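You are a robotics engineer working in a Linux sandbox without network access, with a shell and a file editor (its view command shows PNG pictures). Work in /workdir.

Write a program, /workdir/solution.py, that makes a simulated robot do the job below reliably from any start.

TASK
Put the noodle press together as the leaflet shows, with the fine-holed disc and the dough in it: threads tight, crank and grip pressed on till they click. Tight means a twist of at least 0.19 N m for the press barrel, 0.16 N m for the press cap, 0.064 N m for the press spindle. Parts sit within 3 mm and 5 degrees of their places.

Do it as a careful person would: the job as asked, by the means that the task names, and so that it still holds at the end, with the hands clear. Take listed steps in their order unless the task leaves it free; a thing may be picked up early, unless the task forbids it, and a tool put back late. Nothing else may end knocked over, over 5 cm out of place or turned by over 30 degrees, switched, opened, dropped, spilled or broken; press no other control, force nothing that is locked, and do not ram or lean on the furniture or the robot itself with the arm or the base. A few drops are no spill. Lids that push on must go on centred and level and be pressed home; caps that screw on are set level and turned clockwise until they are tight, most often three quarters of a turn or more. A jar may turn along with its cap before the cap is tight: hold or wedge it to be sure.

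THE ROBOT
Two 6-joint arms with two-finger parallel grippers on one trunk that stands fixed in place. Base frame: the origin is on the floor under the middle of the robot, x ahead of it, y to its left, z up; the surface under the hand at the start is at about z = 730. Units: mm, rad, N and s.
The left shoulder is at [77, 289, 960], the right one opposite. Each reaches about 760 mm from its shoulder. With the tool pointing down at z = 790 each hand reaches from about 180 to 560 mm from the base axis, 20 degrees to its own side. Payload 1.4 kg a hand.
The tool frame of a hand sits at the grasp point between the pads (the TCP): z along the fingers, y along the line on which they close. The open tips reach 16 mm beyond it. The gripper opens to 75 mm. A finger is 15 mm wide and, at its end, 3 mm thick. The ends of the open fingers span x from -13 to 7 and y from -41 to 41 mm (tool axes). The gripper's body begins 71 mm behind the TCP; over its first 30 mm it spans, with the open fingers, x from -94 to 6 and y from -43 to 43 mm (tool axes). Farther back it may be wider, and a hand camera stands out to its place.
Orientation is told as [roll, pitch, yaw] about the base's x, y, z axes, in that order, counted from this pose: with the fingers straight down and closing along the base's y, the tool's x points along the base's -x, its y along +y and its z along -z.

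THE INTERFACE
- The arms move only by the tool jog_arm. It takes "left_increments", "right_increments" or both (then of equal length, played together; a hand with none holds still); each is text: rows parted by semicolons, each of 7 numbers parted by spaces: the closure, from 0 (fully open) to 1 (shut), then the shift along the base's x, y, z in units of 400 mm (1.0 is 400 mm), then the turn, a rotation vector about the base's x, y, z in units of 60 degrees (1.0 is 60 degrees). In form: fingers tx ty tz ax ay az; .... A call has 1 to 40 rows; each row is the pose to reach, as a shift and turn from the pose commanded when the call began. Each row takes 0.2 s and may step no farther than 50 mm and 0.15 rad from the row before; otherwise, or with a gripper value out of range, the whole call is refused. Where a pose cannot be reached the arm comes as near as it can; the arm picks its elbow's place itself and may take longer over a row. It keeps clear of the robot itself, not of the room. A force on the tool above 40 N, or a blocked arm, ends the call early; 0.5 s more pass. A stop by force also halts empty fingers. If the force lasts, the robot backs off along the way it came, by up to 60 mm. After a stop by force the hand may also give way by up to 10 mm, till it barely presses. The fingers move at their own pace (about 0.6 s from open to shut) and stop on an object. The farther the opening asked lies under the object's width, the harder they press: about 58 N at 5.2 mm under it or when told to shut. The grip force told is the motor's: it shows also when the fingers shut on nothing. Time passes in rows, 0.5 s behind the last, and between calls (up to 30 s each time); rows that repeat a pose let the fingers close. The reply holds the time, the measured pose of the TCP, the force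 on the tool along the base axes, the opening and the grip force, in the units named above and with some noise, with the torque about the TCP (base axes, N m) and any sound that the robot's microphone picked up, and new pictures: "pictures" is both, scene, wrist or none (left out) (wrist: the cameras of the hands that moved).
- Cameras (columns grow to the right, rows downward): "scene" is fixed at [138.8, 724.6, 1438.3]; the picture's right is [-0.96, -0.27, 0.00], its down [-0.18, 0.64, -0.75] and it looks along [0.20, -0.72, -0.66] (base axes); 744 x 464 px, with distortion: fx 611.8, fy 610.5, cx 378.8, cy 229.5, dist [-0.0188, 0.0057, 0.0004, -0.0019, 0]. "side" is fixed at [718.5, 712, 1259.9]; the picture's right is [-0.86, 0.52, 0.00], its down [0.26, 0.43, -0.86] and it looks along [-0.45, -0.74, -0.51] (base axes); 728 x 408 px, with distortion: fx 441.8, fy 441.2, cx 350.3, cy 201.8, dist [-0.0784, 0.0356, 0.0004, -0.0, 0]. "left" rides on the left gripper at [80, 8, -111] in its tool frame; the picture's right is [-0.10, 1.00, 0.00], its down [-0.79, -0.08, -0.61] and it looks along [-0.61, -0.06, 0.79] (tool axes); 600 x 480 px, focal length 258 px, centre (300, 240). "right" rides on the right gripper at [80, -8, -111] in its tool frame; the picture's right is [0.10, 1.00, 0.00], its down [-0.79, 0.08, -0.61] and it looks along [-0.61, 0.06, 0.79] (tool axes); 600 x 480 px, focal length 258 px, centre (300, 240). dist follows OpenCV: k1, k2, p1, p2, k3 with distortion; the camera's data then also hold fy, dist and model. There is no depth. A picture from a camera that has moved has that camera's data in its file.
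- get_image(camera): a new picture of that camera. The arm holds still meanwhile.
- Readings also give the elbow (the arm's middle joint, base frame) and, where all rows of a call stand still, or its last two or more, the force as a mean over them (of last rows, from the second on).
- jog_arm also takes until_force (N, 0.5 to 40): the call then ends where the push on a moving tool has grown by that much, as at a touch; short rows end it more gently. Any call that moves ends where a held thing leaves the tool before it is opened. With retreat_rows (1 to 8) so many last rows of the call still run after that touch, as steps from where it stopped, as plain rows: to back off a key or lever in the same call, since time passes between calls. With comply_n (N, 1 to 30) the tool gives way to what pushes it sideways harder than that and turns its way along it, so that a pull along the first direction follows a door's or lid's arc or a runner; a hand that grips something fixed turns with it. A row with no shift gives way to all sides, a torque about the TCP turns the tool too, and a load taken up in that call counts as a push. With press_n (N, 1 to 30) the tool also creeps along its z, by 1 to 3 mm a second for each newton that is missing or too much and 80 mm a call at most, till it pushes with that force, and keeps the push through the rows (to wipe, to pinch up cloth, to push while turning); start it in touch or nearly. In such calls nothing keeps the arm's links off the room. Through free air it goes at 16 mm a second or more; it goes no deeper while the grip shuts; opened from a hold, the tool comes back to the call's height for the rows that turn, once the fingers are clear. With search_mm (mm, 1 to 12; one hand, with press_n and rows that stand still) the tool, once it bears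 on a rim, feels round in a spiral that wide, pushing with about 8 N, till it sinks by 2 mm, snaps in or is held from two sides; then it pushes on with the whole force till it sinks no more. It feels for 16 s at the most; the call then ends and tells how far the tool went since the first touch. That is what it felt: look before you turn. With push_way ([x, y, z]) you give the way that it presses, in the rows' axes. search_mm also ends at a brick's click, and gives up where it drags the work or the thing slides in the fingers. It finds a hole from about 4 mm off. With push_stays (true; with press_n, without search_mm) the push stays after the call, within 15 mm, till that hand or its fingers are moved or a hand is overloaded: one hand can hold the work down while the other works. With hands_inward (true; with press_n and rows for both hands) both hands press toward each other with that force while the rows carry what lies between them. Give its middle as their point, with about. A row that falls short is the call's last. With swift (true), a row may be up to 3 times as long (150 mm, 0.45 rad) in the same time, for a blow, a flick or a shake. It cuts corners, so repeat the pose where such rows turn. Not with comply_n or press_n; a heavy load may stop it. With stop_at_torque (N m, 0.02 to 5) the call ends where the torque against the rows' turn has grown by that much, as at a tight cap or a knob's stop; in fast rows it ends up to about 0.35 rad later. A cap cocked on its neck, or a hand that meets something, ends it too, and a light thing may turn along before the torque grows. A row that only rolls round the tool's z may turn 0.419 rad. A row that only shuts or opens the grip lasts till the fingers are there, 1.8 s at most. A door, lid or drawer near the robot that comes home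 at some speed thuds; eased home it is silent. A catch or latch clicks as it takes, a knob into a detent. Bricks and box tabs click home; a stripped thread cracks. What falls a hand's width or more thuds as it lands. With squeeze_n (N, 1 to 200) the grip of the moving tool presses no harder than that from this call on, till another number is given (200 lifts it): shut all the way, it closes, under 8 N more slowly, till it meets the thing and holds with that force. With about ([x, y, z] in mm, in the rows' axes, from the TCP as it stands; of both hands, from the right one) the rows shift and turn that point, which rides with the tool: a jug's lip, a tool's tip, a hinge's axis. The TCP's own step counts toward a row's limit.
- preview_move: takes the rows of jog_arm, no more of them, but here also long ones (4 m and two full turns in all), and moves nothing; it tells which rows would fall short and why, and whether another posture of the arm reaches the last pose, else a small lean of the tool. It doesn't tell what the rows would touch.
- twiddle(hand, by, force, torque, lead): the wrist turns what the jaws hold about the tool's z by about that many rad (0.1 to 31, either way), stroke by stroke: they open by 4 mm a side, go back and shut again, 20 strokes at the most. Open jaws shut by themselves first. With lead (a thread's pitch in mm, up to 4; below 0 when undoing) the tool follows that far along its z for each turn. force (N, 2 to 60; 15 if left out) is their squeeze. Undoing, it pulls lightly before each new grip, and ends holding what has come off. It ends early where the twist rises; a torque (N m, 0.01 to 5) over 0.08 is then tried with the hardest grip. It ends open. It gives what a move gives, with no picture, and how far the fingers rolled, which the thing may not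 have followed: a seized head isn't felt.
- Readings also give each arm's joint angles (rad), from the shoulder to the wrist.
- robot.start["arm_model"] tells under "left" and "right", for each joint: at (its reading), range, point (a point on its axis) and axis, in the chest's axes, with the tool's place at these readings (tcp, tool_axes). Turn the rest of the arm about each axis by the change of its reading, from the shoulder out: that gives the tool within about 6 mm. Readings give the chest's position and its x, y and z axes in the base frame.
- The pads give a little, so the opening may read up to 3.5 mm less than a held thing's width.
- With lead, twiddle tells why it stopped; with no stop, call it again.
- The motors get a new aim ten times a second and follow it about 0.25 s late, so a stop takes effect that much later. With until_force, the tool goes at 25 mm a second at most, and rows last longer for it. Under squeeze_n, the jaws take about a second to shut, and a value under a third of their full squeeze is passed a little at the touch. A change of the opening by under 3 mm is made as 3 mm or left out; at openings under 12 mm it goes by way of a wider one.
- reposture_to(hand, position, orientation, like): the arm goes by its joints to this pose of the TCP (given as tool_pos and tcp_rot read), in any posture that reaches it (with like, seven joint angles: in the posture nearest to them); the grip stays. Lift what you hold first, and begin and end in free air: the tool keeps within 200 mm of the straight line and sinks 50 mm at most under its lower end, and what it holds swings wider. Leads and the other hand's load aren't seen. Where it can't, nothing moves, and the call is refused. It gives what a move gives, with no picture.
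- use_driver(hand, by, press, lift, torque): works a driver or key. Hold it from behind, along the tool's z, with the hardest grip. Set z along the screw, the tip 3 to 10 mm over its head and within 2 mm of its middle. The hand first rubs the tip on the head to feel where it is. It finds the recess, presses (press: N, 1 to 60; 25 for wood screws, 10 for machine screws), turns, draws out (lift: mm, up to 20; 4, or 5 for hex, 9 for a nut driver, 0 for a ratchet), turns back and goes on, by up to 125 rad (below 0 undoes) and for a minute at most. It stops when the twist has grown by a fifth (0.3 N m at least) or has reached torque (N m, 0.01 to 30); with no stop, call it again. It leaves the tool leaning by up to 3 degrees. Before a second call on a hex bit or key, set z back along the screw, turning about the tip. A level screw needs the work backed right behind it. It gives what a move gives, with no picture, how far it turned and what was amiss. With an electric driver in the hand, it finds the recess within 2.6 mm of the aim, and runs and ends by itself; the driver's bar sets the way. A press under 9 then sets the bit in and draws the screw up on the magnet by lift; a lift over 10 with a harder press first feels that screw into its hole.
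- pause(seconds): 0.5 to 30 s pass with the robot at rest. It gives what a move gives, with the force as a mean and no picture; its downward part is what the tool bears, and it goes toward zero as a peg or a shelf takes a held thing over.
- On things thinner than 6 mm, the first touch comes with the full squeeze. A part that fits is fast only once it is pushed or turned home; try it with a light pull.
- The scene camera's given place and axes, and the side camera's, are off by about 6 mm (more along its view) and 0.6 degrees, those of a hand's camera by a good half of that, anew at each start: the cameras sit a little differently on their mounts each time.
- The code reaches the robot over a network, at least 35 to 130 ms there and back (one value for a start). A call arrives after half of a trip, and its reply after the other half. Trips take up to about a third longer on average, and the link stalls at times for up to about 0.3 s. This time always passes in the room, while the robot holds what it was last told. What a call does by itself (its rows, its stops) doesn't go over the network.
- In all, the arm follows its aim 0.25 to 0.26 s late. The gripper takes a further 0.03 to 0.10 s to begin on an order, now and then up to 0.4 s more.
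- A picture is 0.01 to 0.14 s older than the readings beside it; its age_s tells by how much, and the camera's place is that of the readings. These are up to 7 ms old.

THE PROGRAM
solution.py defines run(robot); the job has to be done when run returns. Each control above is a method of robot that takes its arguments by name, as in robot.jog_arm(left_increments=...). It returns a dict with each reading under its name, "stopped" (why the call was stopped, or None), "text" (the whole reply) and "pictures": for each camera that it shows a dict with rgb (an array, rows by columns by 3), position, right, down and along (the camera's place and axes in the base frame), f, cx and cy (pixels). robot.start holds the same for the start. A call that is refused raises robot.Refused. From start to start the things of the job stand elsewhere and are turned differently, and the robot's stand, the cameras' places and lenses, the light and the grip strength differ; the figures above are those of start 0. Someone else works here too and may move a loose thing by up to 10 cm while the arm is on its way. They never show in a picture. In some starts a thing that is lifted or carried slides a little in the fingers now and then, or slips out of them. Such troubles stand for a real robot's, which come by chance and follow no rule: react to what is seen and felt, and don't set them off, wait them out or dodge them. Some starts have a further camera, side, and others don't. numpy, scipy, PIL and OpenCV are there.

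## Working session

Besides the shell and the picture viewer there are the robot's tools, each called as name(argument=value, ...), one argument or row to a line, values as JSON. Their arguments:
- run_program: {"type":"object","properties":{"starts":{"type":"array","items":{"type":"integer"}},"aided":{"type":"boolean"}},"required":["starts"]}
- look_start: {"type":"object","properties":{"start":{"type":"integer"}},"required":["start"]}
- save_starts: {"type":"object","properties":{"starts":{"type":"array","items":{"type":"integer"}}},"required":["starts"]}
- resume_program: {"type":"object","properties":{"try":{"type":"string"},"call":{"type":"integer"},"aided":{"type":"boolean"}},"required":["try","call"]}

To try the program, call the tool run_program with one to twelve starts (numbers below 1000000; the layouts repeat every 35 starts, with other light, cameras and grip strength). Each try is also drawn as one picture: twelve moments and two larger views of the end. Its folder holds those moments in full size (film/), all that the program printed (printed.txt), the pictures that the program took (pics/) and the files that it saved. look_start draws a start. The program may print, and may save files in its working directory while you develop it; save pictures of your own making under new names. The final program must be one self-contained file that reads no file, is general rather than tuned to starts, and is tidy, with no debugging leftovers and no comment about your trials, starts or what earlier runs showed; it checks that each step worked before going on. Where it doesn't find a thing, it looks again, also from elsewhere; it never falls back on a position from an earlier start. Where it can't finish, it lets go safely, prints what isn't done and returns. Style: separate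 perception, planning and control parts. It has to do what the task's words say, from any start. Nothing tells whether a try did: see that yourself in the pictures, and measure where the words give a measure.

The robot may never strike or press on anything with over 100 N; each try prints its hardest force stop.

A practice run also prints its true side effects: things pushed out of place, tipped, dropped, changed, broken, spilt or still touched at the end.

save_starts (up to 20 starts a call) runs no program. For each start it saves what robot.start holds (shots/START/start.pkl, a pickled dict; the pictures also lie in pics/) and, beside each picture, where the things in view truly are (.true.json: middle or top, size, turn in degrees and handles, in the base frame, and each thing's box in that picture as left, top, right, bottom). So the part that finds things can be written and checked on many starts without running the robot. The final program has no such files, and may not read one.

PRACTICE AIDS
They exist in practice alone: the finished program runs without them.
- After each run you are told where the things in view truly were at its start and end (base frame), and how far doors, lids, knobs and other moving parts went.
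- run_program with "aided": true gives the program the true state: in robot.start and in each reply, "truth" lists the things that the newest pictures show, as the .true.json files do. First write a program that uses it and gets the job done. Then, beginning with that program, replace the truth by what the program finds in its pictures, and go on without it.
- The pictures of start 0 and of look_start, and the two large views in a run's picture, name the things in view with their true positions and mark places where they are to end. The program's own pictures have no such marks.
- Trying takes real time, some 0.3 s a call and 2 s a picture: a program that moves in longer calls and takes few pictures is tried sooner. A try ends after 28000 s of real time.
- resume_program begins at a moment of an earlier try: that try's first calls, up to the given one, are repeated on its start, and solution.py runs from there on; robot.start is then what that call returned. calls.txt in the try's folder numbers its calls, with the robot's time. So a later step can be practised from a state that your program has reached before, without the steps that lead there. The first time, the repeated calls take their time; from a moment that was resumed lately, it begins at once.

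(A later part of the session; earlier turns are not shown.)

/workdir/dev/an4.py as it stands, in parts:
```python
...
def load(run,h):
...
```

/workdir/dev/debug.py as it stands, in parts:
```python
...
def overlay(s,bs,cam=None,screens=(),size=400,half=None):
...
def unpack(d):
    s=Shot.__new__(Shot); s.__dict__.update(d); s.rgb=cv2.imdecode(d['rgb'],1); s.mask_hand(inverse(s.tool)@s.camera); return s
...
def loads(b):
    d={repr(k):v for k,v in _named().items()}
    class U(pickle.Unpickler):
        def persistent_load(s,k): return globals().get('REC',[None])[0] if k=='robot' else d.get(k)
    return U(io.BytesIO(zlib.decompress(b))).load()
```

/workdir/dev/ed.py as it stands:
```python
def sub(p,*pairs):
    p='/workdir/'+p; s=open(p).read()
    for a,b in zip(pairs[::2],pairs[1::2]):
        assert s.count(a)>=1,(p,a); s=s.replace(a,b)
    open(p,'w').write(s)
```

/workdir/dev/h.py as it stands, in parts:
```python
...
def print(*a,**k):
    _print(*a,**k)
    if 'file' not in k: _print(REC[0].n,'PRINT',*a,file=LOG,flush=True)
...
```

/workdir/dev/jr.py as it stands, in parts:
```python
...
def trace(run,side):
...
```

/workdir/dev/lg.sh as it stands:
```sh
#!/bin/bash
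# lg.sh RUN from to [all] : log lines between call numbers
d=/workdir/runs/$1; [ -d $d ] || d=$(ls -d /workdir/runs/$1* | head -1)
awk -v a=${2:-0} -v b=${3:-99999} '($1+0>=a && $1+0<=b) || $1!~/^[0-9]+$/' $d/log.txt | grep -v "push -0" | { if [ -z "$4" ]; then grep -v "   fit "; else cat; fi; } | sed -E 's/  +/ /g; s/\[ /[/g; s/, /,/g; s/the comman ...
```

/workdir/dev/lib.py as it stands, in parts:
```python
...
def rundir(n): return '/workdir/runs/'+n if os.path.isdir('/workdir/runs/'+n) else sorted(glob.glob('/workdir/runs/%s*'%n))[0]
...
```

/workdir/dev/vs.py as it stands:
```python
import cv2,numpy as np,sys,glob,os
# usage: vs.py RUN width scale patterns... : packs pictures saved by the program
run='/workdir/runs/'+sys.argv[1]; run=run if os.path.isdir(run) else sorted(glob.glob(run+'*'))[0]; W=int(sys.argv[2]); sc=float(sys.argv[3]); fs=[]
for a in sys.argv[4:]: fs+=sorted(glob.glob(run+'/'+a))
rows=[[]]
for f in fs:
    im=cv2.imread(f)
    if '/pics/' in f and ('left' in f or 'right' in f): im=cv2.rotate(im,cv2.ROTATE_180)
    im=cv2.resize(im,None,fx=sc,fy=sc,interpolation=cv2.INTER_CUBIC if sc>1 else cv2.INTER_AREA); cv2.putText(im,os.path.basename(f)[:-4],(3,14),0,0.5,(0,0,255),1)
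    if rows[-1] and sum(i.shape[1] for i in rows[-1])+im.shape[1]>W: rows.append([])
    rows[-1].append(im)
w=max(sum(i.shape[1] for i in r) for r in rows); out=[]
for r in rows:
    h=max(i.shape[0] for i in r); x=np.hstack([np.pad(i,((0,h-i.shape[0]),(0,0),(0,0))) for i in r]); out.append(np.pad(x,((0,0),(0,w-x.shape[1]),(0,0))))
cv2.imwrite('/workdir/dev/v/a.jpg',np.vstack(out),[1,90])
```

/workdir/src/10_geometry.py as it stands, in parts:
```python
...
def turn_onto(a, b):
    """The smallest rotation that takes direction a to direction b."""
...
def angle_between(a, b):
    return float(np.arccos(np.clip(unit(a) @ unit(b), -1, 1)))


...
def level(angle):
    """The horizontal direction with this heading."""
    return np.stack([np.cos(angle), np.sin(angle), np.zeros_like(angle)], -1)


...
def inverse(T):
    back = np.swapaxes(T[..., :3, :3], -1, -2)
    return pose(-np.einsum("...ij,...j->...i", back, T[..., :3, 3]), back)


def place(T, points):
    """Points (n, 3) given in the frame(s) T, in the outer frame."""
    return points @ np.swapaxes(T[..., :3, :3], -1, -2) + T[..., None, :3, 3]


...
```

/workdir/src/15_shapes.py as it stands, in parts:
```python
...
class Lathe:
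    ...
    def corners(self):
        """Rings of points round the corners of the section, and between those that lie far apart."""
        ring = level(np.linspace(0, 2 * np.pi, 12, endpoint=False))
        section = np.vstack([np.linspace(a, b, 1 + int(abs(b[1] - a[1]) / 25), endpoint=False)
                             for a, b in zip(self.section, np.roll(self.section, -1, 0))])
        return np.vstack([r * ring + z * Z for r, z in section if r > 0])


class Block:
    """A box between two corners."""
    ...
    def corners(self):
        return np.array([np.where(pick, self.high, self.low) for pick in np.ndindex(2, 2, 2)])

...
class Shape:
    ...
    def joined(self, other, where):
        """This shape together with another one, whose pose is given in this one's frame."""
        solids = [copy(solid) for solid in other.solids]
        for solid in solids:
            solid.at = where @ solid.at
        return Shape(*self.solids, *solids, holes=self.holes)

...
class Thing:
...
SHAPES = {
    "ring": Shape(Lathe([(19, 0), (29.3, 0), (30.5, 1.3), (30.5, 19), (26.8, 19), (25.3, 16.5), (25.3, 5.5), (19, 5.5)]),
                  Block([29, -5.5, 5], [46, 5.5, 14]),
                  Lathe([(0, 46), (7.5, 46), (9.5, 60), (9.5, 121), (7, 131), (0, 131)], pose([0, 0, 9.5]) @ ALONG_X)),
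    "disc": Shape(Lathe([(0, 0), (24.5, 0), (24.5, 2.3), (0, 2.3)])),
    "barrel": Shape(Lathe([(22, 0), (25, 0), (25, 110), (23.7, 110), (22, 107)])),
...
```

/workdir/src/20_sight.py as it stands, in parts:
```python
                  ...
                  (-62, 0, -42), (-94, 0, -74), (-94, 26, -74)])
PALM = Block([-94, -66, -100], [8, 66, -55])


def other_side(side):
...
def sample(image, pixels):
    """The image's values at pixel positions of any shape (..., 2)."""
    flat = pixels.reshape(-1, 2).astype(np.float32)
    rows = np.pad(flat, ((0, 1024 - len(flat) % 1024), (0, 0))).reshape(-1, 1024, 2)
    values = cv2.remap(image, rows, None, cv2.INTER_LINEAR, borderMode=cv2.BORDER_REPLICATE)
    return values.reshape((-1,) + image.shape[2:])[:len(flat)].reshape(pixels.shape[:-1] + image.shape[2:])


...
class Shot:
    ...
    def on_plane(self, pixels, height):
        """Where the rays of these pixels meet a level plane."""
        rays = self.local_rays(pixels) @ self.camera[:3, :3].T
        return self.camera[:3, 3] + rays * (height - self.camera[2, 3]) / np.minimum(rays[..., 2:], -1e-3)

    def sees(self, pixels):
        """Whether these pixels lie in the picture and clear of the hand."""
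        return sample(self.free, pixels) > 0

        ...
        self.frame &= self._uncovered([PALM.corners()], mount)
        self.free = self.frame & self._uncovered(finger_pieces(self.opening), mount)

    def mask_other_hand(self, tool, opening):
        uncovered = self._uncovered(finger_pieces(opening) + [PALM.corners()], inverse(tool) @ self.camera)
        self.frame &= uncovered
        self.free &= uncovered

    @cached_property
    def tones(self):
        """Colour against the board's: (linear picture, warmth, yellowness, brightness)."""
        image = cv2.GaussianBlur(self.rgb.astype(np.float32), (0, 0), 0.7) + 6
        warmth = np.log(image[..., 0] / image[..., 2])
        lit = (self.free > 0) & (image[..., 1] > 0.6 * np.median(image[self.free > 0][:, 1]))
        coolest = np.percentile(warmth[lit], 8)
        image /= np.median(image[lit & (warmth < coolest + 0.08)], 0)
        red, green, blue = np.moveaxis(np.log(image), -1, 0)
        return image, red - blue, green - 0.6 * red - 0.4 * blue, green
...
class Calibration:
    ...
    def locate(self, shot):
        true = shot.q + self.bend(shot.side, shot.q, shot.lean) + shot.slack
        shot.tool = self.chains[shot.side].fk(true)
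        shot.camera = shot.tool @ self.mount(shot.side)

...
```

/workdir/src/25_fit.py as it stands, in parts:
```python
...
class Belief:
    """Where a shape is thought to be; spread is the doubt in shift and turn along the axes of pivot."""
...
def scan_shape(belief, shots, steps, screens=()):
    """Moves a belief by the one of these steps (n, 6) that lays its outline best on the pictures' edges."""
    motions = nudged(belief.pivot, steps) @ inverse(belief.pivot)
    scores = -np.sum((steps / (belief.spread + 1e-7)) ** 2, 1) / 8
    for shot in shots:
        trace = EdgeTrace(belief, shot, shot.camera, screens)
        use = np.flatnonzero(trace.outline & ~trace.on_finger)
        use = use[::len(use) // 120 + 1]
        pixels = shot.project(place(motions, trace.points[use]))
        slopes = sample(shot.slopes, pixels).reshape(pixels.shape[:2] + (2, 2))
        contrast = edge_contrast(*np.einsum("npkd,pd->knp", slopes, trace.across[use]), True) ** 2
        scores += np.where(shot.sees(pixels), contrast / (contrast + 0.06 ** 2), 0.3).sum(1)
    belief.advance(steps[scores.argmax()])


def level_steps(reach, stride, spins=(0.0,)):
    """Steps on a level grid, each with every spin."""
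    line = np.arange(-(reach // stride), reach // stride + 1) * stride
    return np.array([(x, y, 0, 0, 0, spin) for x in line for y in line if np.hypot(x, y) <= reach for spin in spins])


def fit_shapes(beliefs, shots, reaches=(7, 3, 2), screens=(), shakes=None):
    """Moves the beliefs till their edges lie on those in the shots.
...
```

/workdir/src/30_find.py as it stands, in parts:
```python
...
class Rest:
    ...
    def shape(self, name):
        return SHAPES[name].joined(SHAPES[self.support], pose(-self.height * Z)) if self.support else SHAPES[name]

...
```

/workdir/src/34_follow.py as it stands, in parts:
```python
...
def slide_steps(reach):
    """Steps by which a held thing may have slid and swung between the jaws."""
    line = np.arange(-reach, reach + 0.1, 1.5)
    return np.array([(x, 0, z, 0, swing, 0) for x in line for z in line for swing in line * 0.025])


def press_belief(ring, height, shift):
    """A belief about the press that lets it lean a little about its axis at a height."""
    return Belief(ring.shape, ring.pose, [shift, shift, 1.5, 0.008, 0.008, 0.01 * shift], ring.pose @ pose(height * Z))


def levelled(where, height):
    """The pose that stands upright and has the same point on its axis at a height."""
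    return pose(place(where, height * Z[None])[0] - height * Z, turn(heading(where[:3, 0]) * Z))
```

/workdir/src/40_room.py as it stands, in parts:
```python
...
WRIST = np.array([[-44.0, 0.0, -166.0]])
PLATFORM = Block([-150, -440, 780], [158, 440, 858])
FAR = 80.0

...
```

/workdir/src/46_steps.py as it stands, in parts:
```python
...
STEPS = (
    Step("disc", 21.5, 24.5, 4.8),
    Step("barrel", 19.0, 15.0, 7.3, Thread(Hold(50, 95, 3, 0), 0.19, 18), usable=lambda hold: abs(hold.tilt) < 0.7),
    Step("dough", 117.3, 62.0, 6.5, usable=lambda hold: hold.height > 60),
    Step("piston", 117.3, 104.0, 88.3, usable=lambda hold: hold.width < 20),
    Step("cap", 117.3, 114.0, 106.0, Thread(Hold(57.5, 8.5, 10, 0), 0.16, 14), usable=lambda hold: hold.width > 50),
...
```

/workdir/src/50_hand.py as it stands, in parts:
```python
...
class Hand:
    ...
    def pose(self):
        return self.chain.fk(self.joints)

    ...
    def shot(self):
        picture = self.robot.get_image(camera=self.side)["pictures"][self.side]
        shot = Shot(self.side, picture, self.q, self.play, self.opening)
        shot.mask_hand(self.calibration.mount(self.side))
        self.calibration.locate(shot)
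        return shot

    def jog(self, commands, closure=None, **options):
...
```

View /workdir/dev/v/a.jpg

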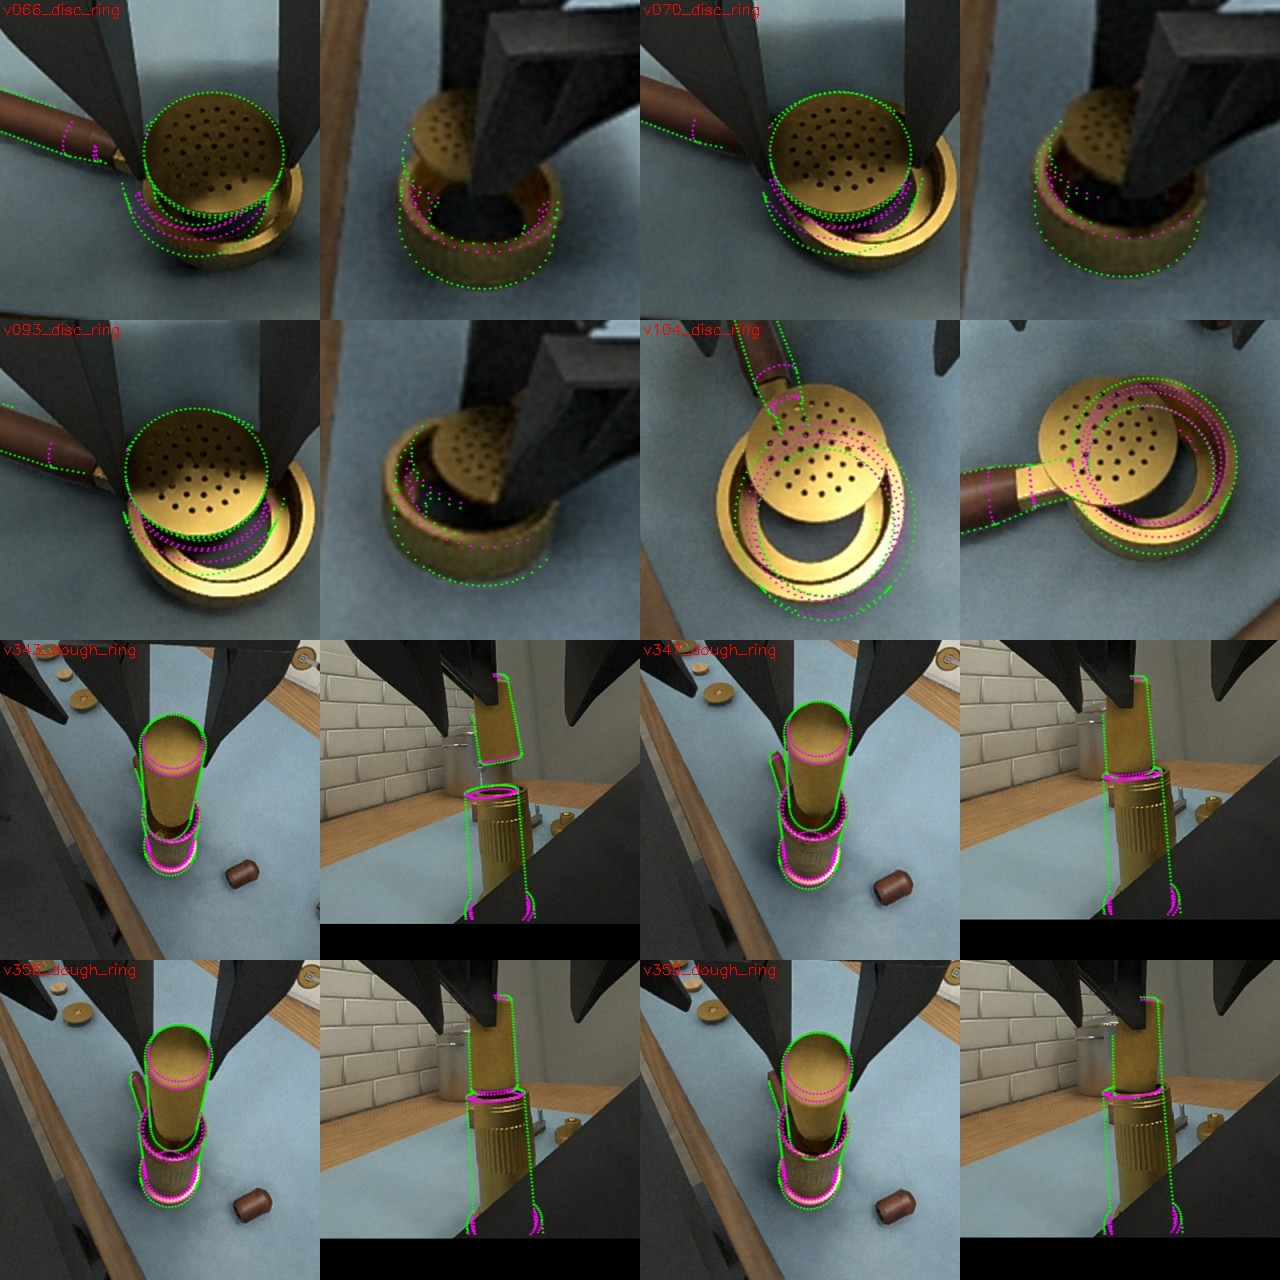

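```bash
cd /workdir && for s in 4 19 22; do echo == $s; W=170 dev/lg.sh 024_start$s 0 260 | grep -v "swing\| part \|MARK\|stock" | head -16; done
```

```text
== 4
43 site [348. -186.] 74
43 plan disc [('right',30,49,[458,-101,767],1)]
50 picked right pos [333. 172.6 787.8] F [-2.2 -3.6 -1.1] T [0.05 -0.04 0.02] w 47.4 gf 14.7 disc [329,178,778] y-90 t2 [775,780]
51 PRINT Trouble with the disc: the right hand was stopped (stopped in row 4 (right hand): the held thing left the tool; ).
98 site [362. -232.] 74
98 plan disc [('right',30,49,[457,-102,768],1)]
100 PRINT Trouble with the disc: the disc is not where it was.
187 site [361. -247.] 74
187 plan disc [('right',37,49,[458,-103,768],1)]
189 PRINT Trouble with the disc: the disc is not where it was.
234 site [361. -247.] 74
234 plan disc [('right',30,49,[457,-102,767],1)]
236 PRINT Trouble with the disc: the disc is not where it was.
== 19
43 site [270. -103.] 86
43 plan ring [('right',10,61,[270,-103,742],1)]
50 picked right pos [448.5 -54.6 784.1] F [0.6 0. -3.2] T [-0.1 -0.08 -0.04] w 60.8 gf 57.7 ring [454,6,770] y-89 t2 [759,782]
54 set down [270. -103. 742.]
54 plan disc [('left',0,49,[270,-103,766],1)]
62 picked left pos [333.3 226.9 795. ] F [1.8 -0.4 -2.2] T [-0.05 -0.03 -0.03] w 47.3 gf 15.8 disc [331,235,785] y-90 t0 [784,786]
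64 PRINT Trouble with the disc: the right hand was stopped (out of reach).
70 set down [332. 226. 752.]
199 PRINT Trouble with the disc: the disc is nowhere to be seen.
== 22
43 site [322. -184.] 74
43 plan ring [('right',20,61,[322,-184,742],1)]
50 picked right pos [489.1 -42.3 780. ] F [-0.8 -1.9 -4.1] T [0.02 -0.03 -0.02] w 61.1 gf 51.0 ring [499,4,769] y-89 t3 [756,781]
54 set down [322. -184. 742.]
54 plan disc [('left',30,49,[322,-184,766],1)]
62 picked left pos [358.5 240.5 794.6] F [0. -0.1 -2.5] T [-0.03 -0.04 -0.01] w 47.4 gf 15.1 disc [376,234,785] y-90 t0 [784,786]
67 off [0.9 -0.1 16.3] [0.7 0. -105.4] F [-2.4 7.5 0.3] disc [328,-186,780] y-130 t1 [778,782]; ring [343,-140,751] y-107 t0 [742,761]
72 off [6.5 -3. 0.9] [0.1 -0.6 -104.4] F [1. 0.4 1. ] disc [332,-182,765] y-129 t1 [763,767]; ring [343,-140,751] y-107 t0 [742,761]
77 off [-2.4 1.9 3.6] [-0.1 0.6 -104.6] F [-3. 4.4 3.9] disc [324,-189,768] y-130 t1 [766,769]; ring [342,-140,751] y-108 t0 [742,761]
81 off [-1.6 -1.3 1.8] [-0.5 -0.2 -104.5] F [-1.3 4.2 2. ] disc [327,-188,767] y-130 t1 [766,769]; ring [342,-140,751] y-108 t0 [742,761]
86 off [-0.5 -0.4 1.8] [-0.1 -0.3 -104.1] F [1.7 0. 1.4] disc [326,-186,767] y-129 t1 [766,769]; ring [342,-140,751] y-108 t0 [742,761]
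86 enter True left pos [315.8 -181.8 780.3] F [1.7 0. 1.4] T [0.05 0.05 0. ] w 47.4 gf 15.0
94 inspect disc (array([-0.7,1.9,15.6]),array([-8. ,3.7,-14.4]),'yaw 55.6') disc [324,-187,755] y-130 t21 [744,766]; ring [340,-143,751] y-110 t0 [742,761]
94 PRINT Trouble with the disc: the disc does not sit in its place.
102 inspect disc (array([-1.7,0.8,20. ]),array([-5.7,-1.5,-15.6]),'yaw 40.5') disc [324,-187,755] y-130 t21 [744,766]; ring [340,-143,751] y-110 t0 [742,761]
149 inspect disc (array([1.4,1.1,18.4]),array([-4.4,4.3,-41.4]),'yaw -1.0') disc [324,-187,755] y-130 t21 [744,766]; ring [340,-143,751] y-110 t0 [742,761]
```

```bash
cd /workdir && W=170 dev/lg.sh 024_start15 0 500 | grep -v "swing\| part \|MARK\|stock\| off " | head -30
```

```text
43 site [314. -197.] 62
43 plan ring [('right',10,61,[314,-197,742],1)]
50 picked right pos [457.6 -141.4 782.7] F [1.2 0.7 -3.4] T [-0.02 0.02 0.05] w 61.2 gf 56.6 ring [453,-94,772] y-89 t1 [761,783]
54 set down [314. -197. 742.]
54 plan disc [('right',-10,49,[314,-197,766],1)]
61 picked right pos [327.3 137.7 789.1] F [0.5 -1. -2. ] T [0.05 -0.05 0.02] w 47.5 gf 15.2 disc [327,134,780] y-90 t1 [779,782]
71 enter True right pos [310.9 -198.4 776.3] F [1.5 -1.4 4.8] T [-0.02 -0.09 0.07] w 47.5 gf 15.4
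79 inspect disc (array([0.3,1. ,-0.2]),array([0.2,-1.1,-29.8]),'yaw 29.6') disc [303,-192,747] y-25 t0 [746,748]; ring [329,-151,751] y-121 t0 [742,761]
79 site [308. -191.] 59
79 plan barrel [('right',-35,50,[308,-191,758],1)]
86 picked right pos [337. -507.3 791.1] F [-0.5 1. -5.2] T [-0.08 0.07 0. ] w 49.7 gf 57.3 barrel [362,-488,786] y107 t87 [751,822]
98 enter True right pos [308.6 -188.4 850.1] F [-1.3 -0.7 2.1] T [0.11 0.2 0.01] w 49.3 gf 57.0
102 PRINT Trouble with the barrel: no hand can hold the handle.
110 inspect barrel (array([-1.4,0.7,8.9]),array([0.8,1. ,3.2]),'yaw 58.9') barrel [303,-192,811] y152 t0 [756,866]; ring [332,-151,751] y-125 t0 [742,761]
197 inspect barrel (array([-2.2,1. ,2.6]),array([0.3,-0.1,15.4]),'yaw 71.5') barrel [301,-194,804] y-6 t0 [749,859]; ring [331,-154,751] y-127 t0 [742,761]
197 PRINT Trouble with the barrel: the barrel does not sit in its place.
205 inspect barrel (array([0.3,0.2,-0.6]),array([0.7,0.3,-10.6]),'yaw 61.2') barrel [301,-194,804] y-6 t0 [749,859]; ring [331,-154,751] y-127 t0 [742,761]
317 inspect barrel (array([0.5,-0.4,0.8]),array([-0. ,-0.7,-1.6]),'yaw 56.5') barrel [299,-195,804] y-9 t0 [749,859]; ring [332,-156,751] y-130 t0 [742,761]
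317 plan dough [('left',35,41,[305,-192,852],1)]
324 picked left pos [529.5 -4. 833.9] F [-0.2 0.4 -2.2] T [-0.05 -0.02 0. ] w 34.9 gf 4.0 dough [525,-8,799] y139 t2 [757,841]
325 PRINT Trouble with the dough: there is no free way for the right hand.
456 PRINT Trouble with the dough: the dough is nowhere to be seen.
```

```bash
cd /workdir && python3 dev/vs.py 024_start4 1300 0.8 'v045*' 'v050*' 'v100*' 'v189*' && cp dev/v/a.jpg dev/v/b.jpg && python3 dev/vs.py 024_start22 1300 0.8 'v067*' 'v072*' 'v086*' 'v094*' && python3 -c "
import cv2,numpy as np
a,b=cv2.imread('dev/v/a.jpg'),cv2.imread('dev/v/b.jpg'); cv2.imwrite('dev/v/a.jpg',np.vstack([b,a]))"; grep -A22 "^--- 51 " runs/024_start4/texts.txt | cut -c1-200 | grep -v "^left\|chest"; grep -A22 "^--- 64 " runs/024_start19/texts.txt | cut -c1-300| grep -v "^left\|chest"; grep -A22 "^--- 208 " runs/024_start1/texts.txt | cut -c1-300| grep -v "^left\|chest"
```

```text
--- 51 jog_arm {'right_increments': '15 rows, last 1.000000 0.348138 -0.706264 -0.002204 0.009410 -0.019339 -0.612665', 'pictures': 'none'}
t: 99.3
right_tool_pos: [353.8, 191.4, 875.9]
right_tcp_rot: [0.002, -0.714, 1.03]
right_ft_force: [-1.7, -4.0, -0.2]
right_wrist_torque: [0.04, -0.05, 0.04]
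right_grip_width: 26.2
right_gripper_force: 0.1
right_joint angles: [1.031, 0.773, 0.0, 1.288, 0.367, 1.569, 0.002]
right_elbow: [164.9, -125.0, 1149.1]
right joints allow a turn about the tool's z of: [2.094, -2.094]
stopped in row 4 (right hand): the held thing left the tool; the commanded pose is now the measured one
wall 0.9
--- 64 jog_arm {'right_increments': '33 rows, last 0.000000 -0.369056 0.614316 0.058969 0.120212 -0.400515 0.860001', 'pictures': 'none'}
t: 137.0
right_tool_pos: [107.2, -190.3, 1065.5]
right_tcp_rot: [0.632, -0.743, 0.14]
right_ft_force: [-0.5, 0.6, 0.7]
right_wrist_torque: [0.03, -0.08, -0.02]
right_grip_width: 74.8
right_gripper_force: 0.1
right_joint angles: [0.988, -1.208, 0.0, 2.201, 1.215, 1.59, 0.585]
right_elbow: [-64.9, -489.0, 1054.1]
right hand out of reach, approached as far as the arm can: row 29 (row 29: the arm can't take that pose from this posture; short by 14.0 mm and 0.105 rad)
right joints allow a turn about the tool's z of: [0.0, 0.0]
wall 1.7
--- 208 jog_arm {'right_increments': '2 rows, last 0.106667 0.000000 0.000000 0.000000 0.000000 0.000000 0.000000', 'pictures': 'none', 'squeeze_n': 200.0}
t: 378.3
right_tool_pos: [255.9, -128.1, 837.3]
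right_tcp_rot: [-0.033, -0.543, -0.466]
right_ft_force: [-0.5, -1.1, -0.9]
right_mean force: [-0.69, -2.18, -1.0]
right_wrist_torque: [0.07, 0.07, 0.0]
right_grip_width: 67.0
right_gripper_force: 0.1
right_joint angles: [0.906, 0.08, 0.0, 2.353, 0.627, 2.108, 1.36]
right_elbow: [84.9, -268.1, 1223.1]
right joints allow a turn about the tool's z of: [0.524, -0.873]
```

View /workdir/dev/v/a.jpg

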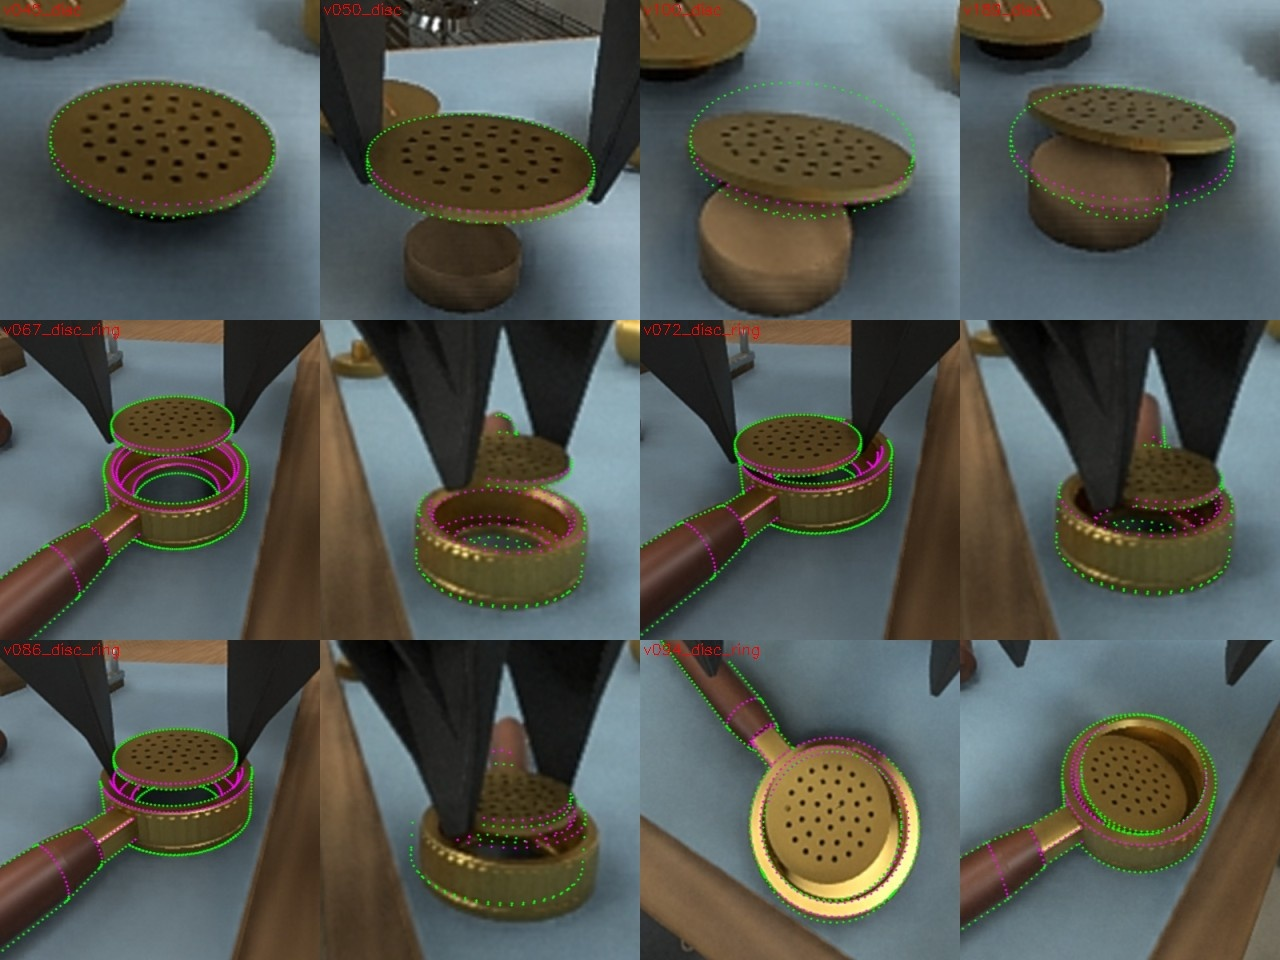

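```bash
cd /workdir
cat > dev/r1.py <<'E'
from lib import *
import sys
def recs(runs,pred):
    for r in runs:
        for b in pickle.load(open(rundir(r)+'/fits.pkl','rb')):
            d=loads(b)
            if pred(d):
                shots=[]
                for x in d['shots']:
                    x=dict(x); fr,fm=x.pop('free'),x.pop('frame'); s=unpack(x); n=s.rgb.shape[0]*s.rgb.shape[1]
                    s.free=np.unpackbits(fr)[:n].reshape(s.rgb.shape[:2]); s.frame=np.unpackbits(fm)[:n].reshape(s.rgb.shape[:2]); shots.append(s)
                d['shots']=shots; d['run']=r
                d['prior']=[Belief(b.shape,p[2]@b.offset,p[1],p[2]) for b,p in zip(d['bs'],d['pre'])]
                yield d
NAMES={'ring':'press ring','disc':'fine-holed disc','barrel':'press barrel','dough':'dough roll','piston':'press piston','cap':'press cap','spindle':'press spindle','crank':'press crank','grip':'wooden crank grip'}
def true_off(d,name):
    T=d['truth']; r=T['press ring']; c=np.array(T[NAMES[name]]['centre'],float)
    if name in('disc','barrel'): ax=np.array(r['centre'][:2])+50.25*level(np.radians(r['yaw']))[:2]
    else: ax=np.array(T['press barrel']['centre'][:2])
    return c-np.r_[ax,742]
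if __name__=='__main__':
    for d in recs(['024_start%d'%s for s in(0,1,15,22)],lambda d:len(d['bs'])==2):
        print(d['run'],d['n'],d['label'],[s.side for s in d['shots']],d['prior'][0].spread[:3],end=' | ')
E
cd dev && python3 r1.py | tr '|' '\n' | awk '{print $1,$3,$6}' | sort | uniq -c; grep -A22 "^--- 209 " ../runs/024_start1/texts.txt | cut -c1-300| grep -v "^left\|chest\|force\|torque"
```

```text
      1   
      5 024_start0 barrel_ring [1.2
      1 024_start0 barrel_ring [1.5
      1 024_start0 barrel_ring [3.
      3 024_start0 cap_ring [1.2
      1 024_start0 cap_ring [1.5
      1 024_start0 cap_ring [3.
      3 024_start0 disc_ring [1.2
      1 024_start0 disc_ring [1.5
      1 024_start0 disc_ring [3.
      2 024_start0 dough_ring [1.2
      1 024_start0 dough_ring [1.5
      1 024_start0 dough_ring [3.
      5 024_start0 piston_ring [1.2
      1 024_start0 piston_ring [1.5
      1 024_start0 piston_ring [3.
     16 024_start0 spindle_ring [1.2
      5 024_start0 spindle_ring [3.
      7 024_start1 barrel_ring [1.2
      2 024_start1 barrel_ring [1.5
      2 024_start1 barrel_ring [3.
      6 024_start1 disc_ring [1.2
      1 024_start1 disc_ring [1.5
      1 024_start1 disc_ring [3.
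      4 024_start1 dough_ring [1.2
      2 024_start1 dough_ring [1.5
      1 024_start1 dough_ring [3.
      2 024_start15 barrel_ring [1.2
      4 024_start15 barrel_ring [1.5
      1 024_start15 barrel_ring [3.
      1 024_start15 disc_ring [1.2
      1 024_start15 disc_ring [1.5
      1 024_start15 disc_ring [3.
      4 024_start22 disc_ring [1.2
      9 024_start22 disc_ring [1.5
      1 024_start22 disc_ring [3.
--- 209 jog_arm {'right_increments': '6 rows, last 0.106667 -0.037687 0.048554 0.125445 0.001133 -0.036715 0.003069', 'pictures': 'none'}
t: 379.9
right_tool_pos: [248.7, -116.4, 869.4]
right_tcp_rot: [-0.047, -0.583, -0.454]
right_grip_width: 67.0
right_joint angles: [0.984, 0.047, 0.0, 2.25, 0.815, 2.154, 1.443]
right_elbow: [78.0, -272.7, 1223.9]
right hand out of reach, approached as far as the arm can: row 5 (row 5: the arm would meet the other arm; short by 9.0 mm and 0.0 rad)
right joints allow a turn about the tool's z of: [0.524, 0.0]
wall 1.9
```

```bash
cd /workdir/dev && python3 - <<'E'
from ed import sub
sub('src/25_fit.py','''        scores += np.where(shot.sees(pixels), contrast / (contrast + 0.06 ** 2), 0.3).sum(1)
''','''        inner, outer = (sample(shot.materials, pixels + side * 3 * trace.across[use]) for side in (-1, 1))
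        bordering = (inner - outer) @ [0.5, 0.5, 0, -0.5]
        scores += np.where(shot.sees(pixels), contrast / (contrast + 0.06 ** 2) + bordering, 0.6).sum(1)
''')
sub('src/34_follow.py','''def levelled(''','''def register(shot, thing, reach):
    """Corrects a shot's camera so that it shows a thing where it is taken to be. Returns how well it matches."""
    view = pose(thing.middle, turn_onto(Z, thing.middle - shot.camera[:3, 3]))
    belief = Belief(thing.shape, thing.pose, [reach / 2, reach / 2, 5, 0.02, 0.02, 0.02], view)
    scan_shape(belief, [shot], level_steps(reach, 1.5))
    fit_shapes([belief], [shot], (5, 3, 2))
    shot.tool, shot.camera = thing.pose @ inverse(belief.pose) @ np.array([shot.tool, shot.camera])
    return belief.match


def levelled(''')
E
cat > r2.py <<'E'
from r1 import *
ims=[]; MOUTH={s.name:s.mouth for s in STEPS}
for d in recs(['024_start%d'%s for s in(0,1,15,22)],lambda d:len(d['bs'])==2 and d['pre'][0][1][0]!=1.5):
    name=d['label'].split('_')[0]; own,side=d['shots']; cargo,press=d['prior']; t=time.time(); wide=cargo.spread[0]==3
    if not wide and d['n']%2: continue
    cargo.spread=cargo.spread/cargo.spread[0]*2; press=press_belief(Thing(press.shape,press.pose),MOUTH[name],6)
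    scan_shape(cargo,[own],slide_steps(6))
    scan_shape(press,[own],level_steps(18,1.5,(-0.06,0,0.06)),[(cargo.shape,cargo.pose)])
    fit_shapes([cargo,press],[own],(5,3,2)); m0=(cargo.match,press.match)
    c0=side.camera.copy(); m=register(side,Thing(press.shape.joined(cargo.shape,inverse(press.pose)@cargo.pose),press.pose),24)
    mid=Thing(cargo.shape,cargo.pose).middle; sh=place(side.camera@inverse(c0),mid[None])[0]-mid
    cams=fit_shapes([cargo,press],[own,side],(5,3,2),shakes=[0,2])
    L=levelled(press.pose,MOUTH[name]); off=Thing(cargo.shape,cargo.pose).middle-L[:3,3]
    print(d['run'][9:],d['n'],name,'W' if wide else '-','own %.2f %.2f side %.2f |%.0f| both %.2f %.2f'%(*m0,m,np.linalg.norm(sh),cargo.match,press.match),'err',(off-true_off(d,name)).round(1),'%.1fs'%(time.time()-t))
    ims.append((d['run'][9:],d['n'],np.hstack([overlay(s,[cargo,press],c,size=320) for s,c in zip(d['shots'],cams)])))
pickle.dump(ims,open('/tmp/ims.pkl','wb'))
E
OMP_NUM_THREADS=1 python3 r2.py
```

```text
0 55 disc W own 0.80 0.79 side 0.66 |3| both 0.80 0.75 err [0.2 0.6 0.6] 0.4s
0 60 disc - own 0.88 0.80 side 0.76 |3| both 0.86 0.79 err [ 1.3  0.3 -0.2] 0.4s
0 64 disc - own 0.89 0.81 side 0.75 |4| both 0.87 0.78 err [ 2.   1.  -0.2] 0.4s
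0 159 barrel W own 0.60 0.85 side 0.79 |3| both 0.64 0.80 err [-0.6 -0.6  1.4] 0.5s
0 164 barrel - own 0.60 0.87 side 0.80 |3| both 0.65 0.83 err [-0.3  0.6  1.3] 0.5s
0 176 barrel - own 0.63 0.86 side 0.80 |5| both 0.66 0.83 err [0.1 0.5 0.5] 0.5s
0 241 dough W own 0.73 0.85 side 0.73 |2| both 0.75 0.83 err [ 1.2  0.1 -0.5] 0.6s
0 248 dough - own 0.66 0.85 side 0.79 |2| both 0.73 0.87 err [ 0.2  0.3 -2.2] 0.6s
0 270 piston W own 0.74 0.86 side 0.80 |2| both 0.76 0.86 err [ 0.5 -0.1 -1.1] 0.6s
0 280 piston - own 0.79 0.86 side 0.80 |3| both 0.77 0.87 err [ 0.9 -1.  -1.1] 0.6s
0 290 piston - own 0.79 0.85 side 0.80 |3| both 0.77 0.86 err [ 0.8 -0.2 -1.8] 0.6s
0 314 cap W own 0.82 0.94 side 0.44 |5| both 0.81 0.54 err [-0.5  0.2  0.7] 0.9s
0 326 cap - own 0.82 0.96 side 0.30 |7| both 0.75 0.53 err [-0.5  0.5 -3. ] 0.9s
0 389 spindle W own 0.85 0.84 side 0.60 |2| both 0.71 0.78 err [ 1.2  0.6 -1.4] 1.0s
0 392 spindle - own 0.80 0.85 side 0.59 |2| both 0.70 0.79 err [ 2.5  0.7 -0.9] 0.9s
0 398 spindle W own 0.80 0.86 side 0.59 |2| both 0.68 0.80 err [ 1.9  1.3 -0.8] 0.9s
0 410 spindle - own 0.76 0.87 side 0.60 |4| both 0.73 0.81 err [ 0.2 -0.2 -0.2] 1.0s
0 413 spindle W own 0.80 0.89 side 0.60 |4| both 0.70 0.82 err [ 0.9  0.1 -0.7] 0.9s
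0 418 spindle - own 0.82 0.88 side 0.60 |4| both 0.69 0.81 err [ 0.7 -0.  -0.8] 0.9s
0 422 spindle - own 0.80 0.87 side 0.59 |4| both 0.70 0.81 err [ 1.3  0.1 -1. ] 1.0s
0 428 spindle W own 0.82 0.86 side 0.58 |3| both 0.69 0.79 err [ 1.8  1.4 -1.6] 0.9s
0 436 spindle - own 0.80 0.88 side 0.55 |4| both 0.67 0.80 err [ 1.7  0.4 -1.1] 0.9s
0 440 spindle - own 0.81 0.86 side 0.56 |4| both 0.65 0.79 err [ 2.2  1.2 -0.5] 0.9s
0 446 spindle W own 0.79 0.86 side 0.55 |3| both 0.64 0.79 err [ 1.7  0.9 -0.5] 0.9s
0 458 spindle - own 0.79 0.86 side 0.55 |5| both 0.66 0.79 err [ 2.   1.4 -0. ] 1.0s
1 66 disc W own 0.68 0.75 side 0.85 |9| both 0.68 0.79 err [ 3.3  1.4 -4.2] 0.4s
1 70 disc - own 0.83 0.77 side 0.88 |9| both 0.82 0.80 err [ 2.1 -0.1 -0.9] 0.3s
1 78 disc - own 0.80 0.67 side 0.83 |11| both 0.80 0.79 err [1.3 0.1 0.3] 0.3s
1 88 disc - own 0.79 0.66 side 0.88 |11| both 0.75 0.71 err [-4.7 -3.   5.7] 0.4s
1 172 barrel W own 0.58 0.79 side 0.64 |13| both 0.63 0.68 err [ 1.3 -0.8  1.4] 0.5s
1 182 barrel - own 0.58 0.82 side 0.55 |12| both 0.56 0.70 err [ 0.2 -0.2 -3.5] 0.5s
1 190 barrel - own 0.57 0.82 side 0.58 |11| both 0.60 0.72 err [0.3 0.1 0.9] 0.5s
1 193 barrel W own 0.52 0.81 side 0.53 |11| both 0.51 0.68 err [ 1.7  0.9 -3.5] 0.5s
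1 198 barrel - own 0.46 0.81 side 0.54 |13| both 0.43 0.72 err [-1.8 -1.9 -1.3] 0.5s
1 206 barrel - own 0.41 0.80 side 0.53 |12| both 0.38 0.70 err [-5.3 -6.5 -0.3] 0.5s
1 343 dough W own 0.81 0.81 side 0.61 |12| both 0.79 0.69 err [-0.  -0.6  1. ] 0.7s
1 356 dough - own 0.77 0.78 side 0.56 |11| both 0.74 0.67 err [-0.2 -0.6  0.3] 0.7s
15 66 disc W own 0.83 0.78 side 0.79 |5| both 0.84 0.80 err [ 0.7 -0.7  0.3] 0.4s
15 91 barrel W own 0.82 0.86 side 0.81 |5| both 0.84 0.86 err [ 0.7 -1.5  0.8] 0.5s
15 98 barrel - own 0.69 0.69 side 0.65 |7| both 0.58 0.78 err [ 4.3 -5.6  1.7] 0.6s
22 67 disc W own 0.55 0.71 side 0.75 |6| both 0.62 0.74 err [ 0.4 -0.9 -0.2] 0.4s
22 72 disc - own 0.84 0.75 side 0.81 |7| both 0.84 0.77 err [ 1.  -0.2  0.7] 0.4s
22 86 disc - own 0.83 0.70 side 0.76 |9| both 0.82 0.73 err [-0.3 -0.4  0.9] 0.4s
```

```bash
cd /workdir/dev && cat > im.py <<'E'
import pickle,sys,cv2,numpy as np
ims={'%s:%s'%(a,b):im for a,b,im in pickle.load(open('/tmp/ims.pkl','rb'))}
L=[ims[k] for k in sys.argv[1:]]
for k,i in zip(sys.argv[1:],L): cv2.putText(i,k,(3,14),0,0.5,(0,0,255),1)
w=max(1,1300//L[0].shape[1]); L+=[L[0]*0]*(-len(L)%w); cv2.imwrite('v/a.jpg',np.vstack([np.hstack(L[i:i+w]) for i in range(0,len(L),w)]),[1,90])
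E
python3 im.py 0:314 0:392 15:98 1:206 1:343 1:172
```

```text
(no output)
```

View /workdir/dev/v/a.jpg

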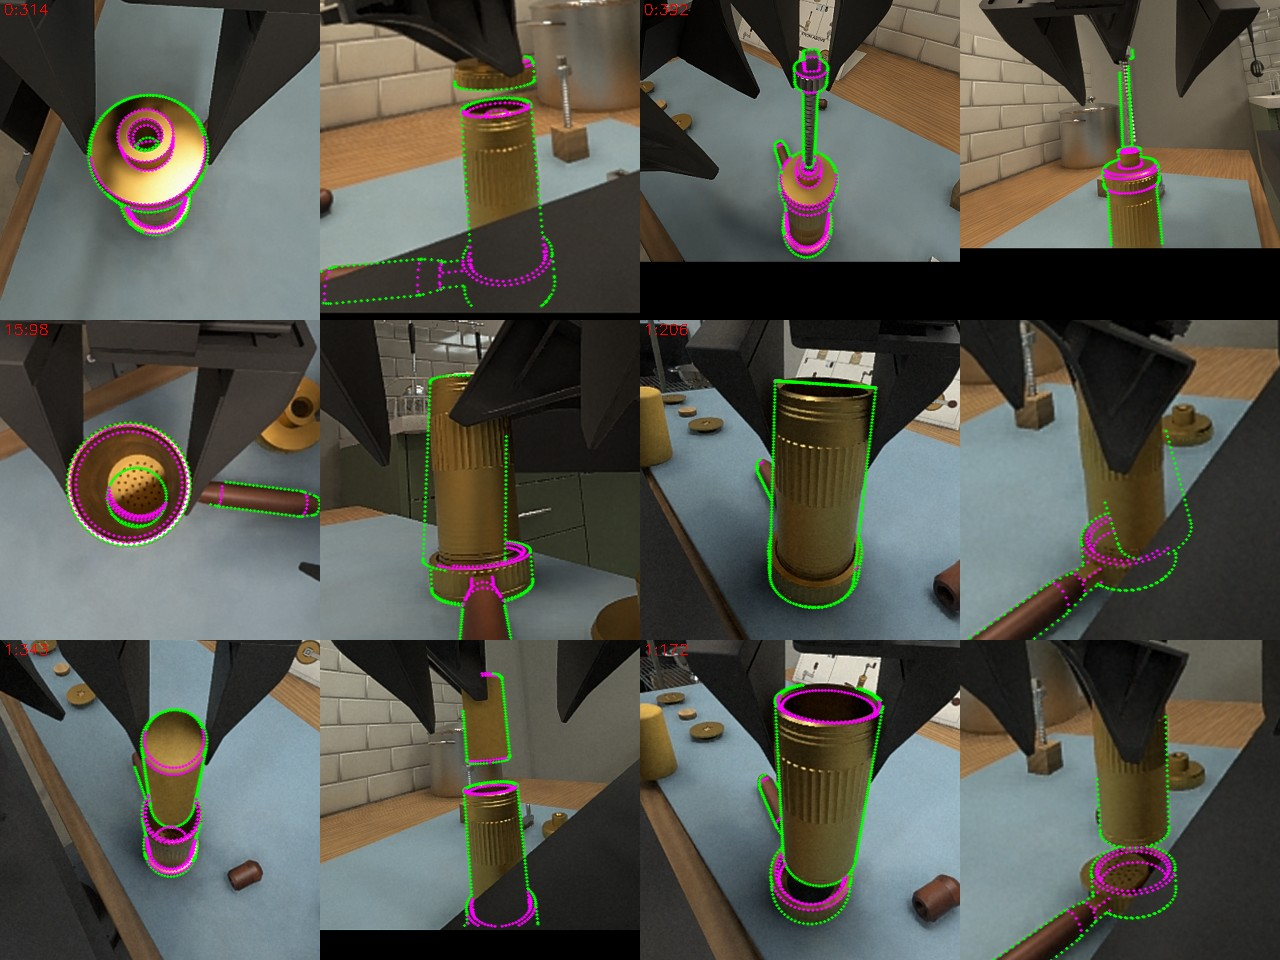

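```bash
cd /workdir/dev && python3 - <<'E'
from ed import sub
sub('src/20_sight.py','''    @cached_property
    def tones(self):''','''    def mask_platform(self):
        if self.camera[0, 3] < PLATFORM.high[0]:
            pixels = np.dstack(np.indices(self.free.shape)[::-1])
            uncovered = self.on_plane(pixels, PLATFORM.high[2])[..., 0] > PLATFORM.high[0]
            self.frame &= uncovered
            self.free &= uncovered

    @cached_property
    def tones(self):''','''PALM = Block([-94, -66, -100], [8, 66, -55])
''','''PALM = Block([-94, -66, -100], [8, 66, -55])
PLATFORM = Block([-150, -440, 780], [158, 440, 858])
''')
sub('src/40_room.py','''PLATFORM = Block([-150, -440, 780], [158, 440, 858])
''','')
sub('src/50_hand.py','''        self.calibration.locate(shot)
''','''        self.calibration.locate(shot)
        shot.mask_platform()
''')
E
cat > r3.py <<'E'
from r1 import *
ims=[]; S={s.name:s for s in STEPS}
for d in recs(['024_start%d'%s for s in(0,1,15,22)],lambda d:len(d['bs'])==2 and d['pre'][0][1][0]==1.5):
    name=d['label'].split('_')[0]; step=S[name]; shots=d['shots']; _,press=d['prior']; t=time.time()
    if d['run']=='024_start22' and d['n']>160: continue
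    for s in shots: s.mask_platform()
    height=step.seat+SHAPES[name].corners[:,2].max(); home=pose(step.seat*Z)
    whole=press.shape.joined(SHAPES[name],home)
    b=press_belief(Thing(whole,press.pose),height,8)
    scan_shape(b,shots[:1],level_steps(21,1.5,(-0.08,-0.04,0,0.04,0.08))); fit_shapes([b],shots[:1],(5,3,2))
    m=register(shots[1],Thing(whole,b.pose),24)
    press=press_belief(Thing(press.shape,b.pose),height,2)
    part=Belief(SHAPES[name],b.pose@home,[1.5,1.5,4,0.04,0.04,0.5])
    flat=copy(part); flat.spread=np.array([.7,.7,1,.02,.02,.1]); fit_shapes([flat,copy(press)],shots,(3,2),shakes=[0,1.5])
    scan_shape(part,shots,np.array([(0,0,z,0,0,0) for z in np.arange(-6,16.1,1)]),[(press.shape,press.pose)])
    cams=fit_shapes([part,press],shots,(5,3,2),shakes=[0,1.5])
    off=inverse(home)@inverse(press.pose)@part.pose; T=d['truth'][NAMES[name]]
    print(d['run'][9:],d['n'],name,'first %.2f side %.2f | home %.2f s %.2f| both %.2f %.2f'%(b.match,m,flat.match,flat.seen,part.match,press.match),'off',off[:3,3].round(1),'%.0f'%np.degrees(angle_between(off[:3,2],Z)),'true',T['foot_top_z'],T['tilt'])
    ims.append((d['run'][9:],d['n'],np.hstack([overlay(s,[part,press],c,size=320) for s,c in zip(d['shots'],cams)])))
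pickle.dump(ims,open('/tmp/ims.pkl','wb'))
E
OMP_NUM_THREADS=1 python3 r3.py; python3 im.py 0:77 15:79 0:257 0:302 15:197 1:218
```

```text
0 77 disc first 0.80 side 0.78 | home 0.50 s 0.67| both 0.59 0.84 off [-3.   0.2 14.7] 2 true [741.0, 769.0] 22
0 229 barrel first 0.83 side 0.77 | home 0.80 s 0.90| both 0.80 0.85 off [ 0.7  0.3 -0.4] 1 true [749.0, 859.0] 0
0 257 dough first 0.84 side 0.83 | home 0.46 s 0.35| both 0.52 0.85 off [-0.   0.4 -2.2] 1 true [748.0, 830.0] 0
0 302 piston first 0.87 side 0.84 | home 0.95 s 0.67| both 0.96 0.87 off [-0.3 -0.6 -2. ] 1 true [830.0, 854.0] 0
0 376 cap first 0.87 side 0.83 | home 0.78 s 1.00| both 0.78 0.86 off [ 0.1 -0.2  0.4] 0 true [849.0, 879.0] 0
1 104 disc first 0.59 side 0.64 | home 0.43 s 0.58| both 0.46 0.65 off [0.3 2.3 0.8] 1 true [760.0, 762.0] 0
1 218 barrel first 0.75 side 0.79 | home 0.77 s 0.90| both 0.77 0.71 off [0.3 0.  1.6] 0 true [756.0, 866.0] 0
1 330 barrel first 0.79 side 0.82 | home 0.79 s 0.90| both 0.79 0.79 off [-0.4 -0.1 -0.4] 0 true [749.0, 859.0] 0
1 368 dough first 0.36 side 0.67 | home 0.09 s 0.36| both 0.13 0.55 off [-0.2 -0.3 -7.4] 1 true [842.0, 915.0] 78
1 376 dough first 0.50 side 0.67 | home 0.11 s 0.36| both 0.11 0.61 off [-0.3 -0.1 -7.4] 1 true [844.0, 913.0] 81
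15 79 disc first 0.77 side 0.82 | home 0.87 s 0.67| both 0.87 0.76 off [ 0.5  0.9 -0.1] 1 true [746.0, 748.0] 0
15 110 barrel first 0.71 side 0.76 | home 0.74 s 0.90| both 0.79 0.77 off [-0.2 -0.2  5.9] 0 true [756.0, 866.0] 0
15 197 barrel first 0.81 side 0.88 | home 0.82 s 0.90| both 0.82 0.83 off [-0.  -0.  -0.7] 0 true [749.0, 859.0] 0
15 205 barrel first 0.79 side 0.86 | home 0.82 s 0.90| both 0.82 0.79 off [-0.1 -0.1 -0.5] 0 true [749.0, 859.0] 0
15 317 barrel first 0.82 side 0.87 | home 0.82 s 0.90| both 0.82 0.85 off [ 0.  -0.  -0.5] 0 true [749.0, 859.0] 0
22 94 disc first 0.76 side 0.79 | home 0.48 s 0.64| both 0.60 0.79 off [-0.6  2.3 17.1] 5 true [744.0, 766.0] 21
22 102 disc first 0.75 side 0.82 | home 0.45 s 0.63| both 0.50 0.84 off [-1.   0.4 14.5] 8 true [744.0, 766.0] 21
22 149 disc first 0.75 side 0.81 | home 0.48 s 0.66| both 0.51 0.83 off [-1.1  0.8 15.5] 6 true [744.0, 766.0] 21
22 157 disc first 0.74 side 0.81 | home 0.46 s 0.65| both 0.52 0.83 off [-0.8  0.3 14.4] 9 true [744.0, 766.0] 21
```

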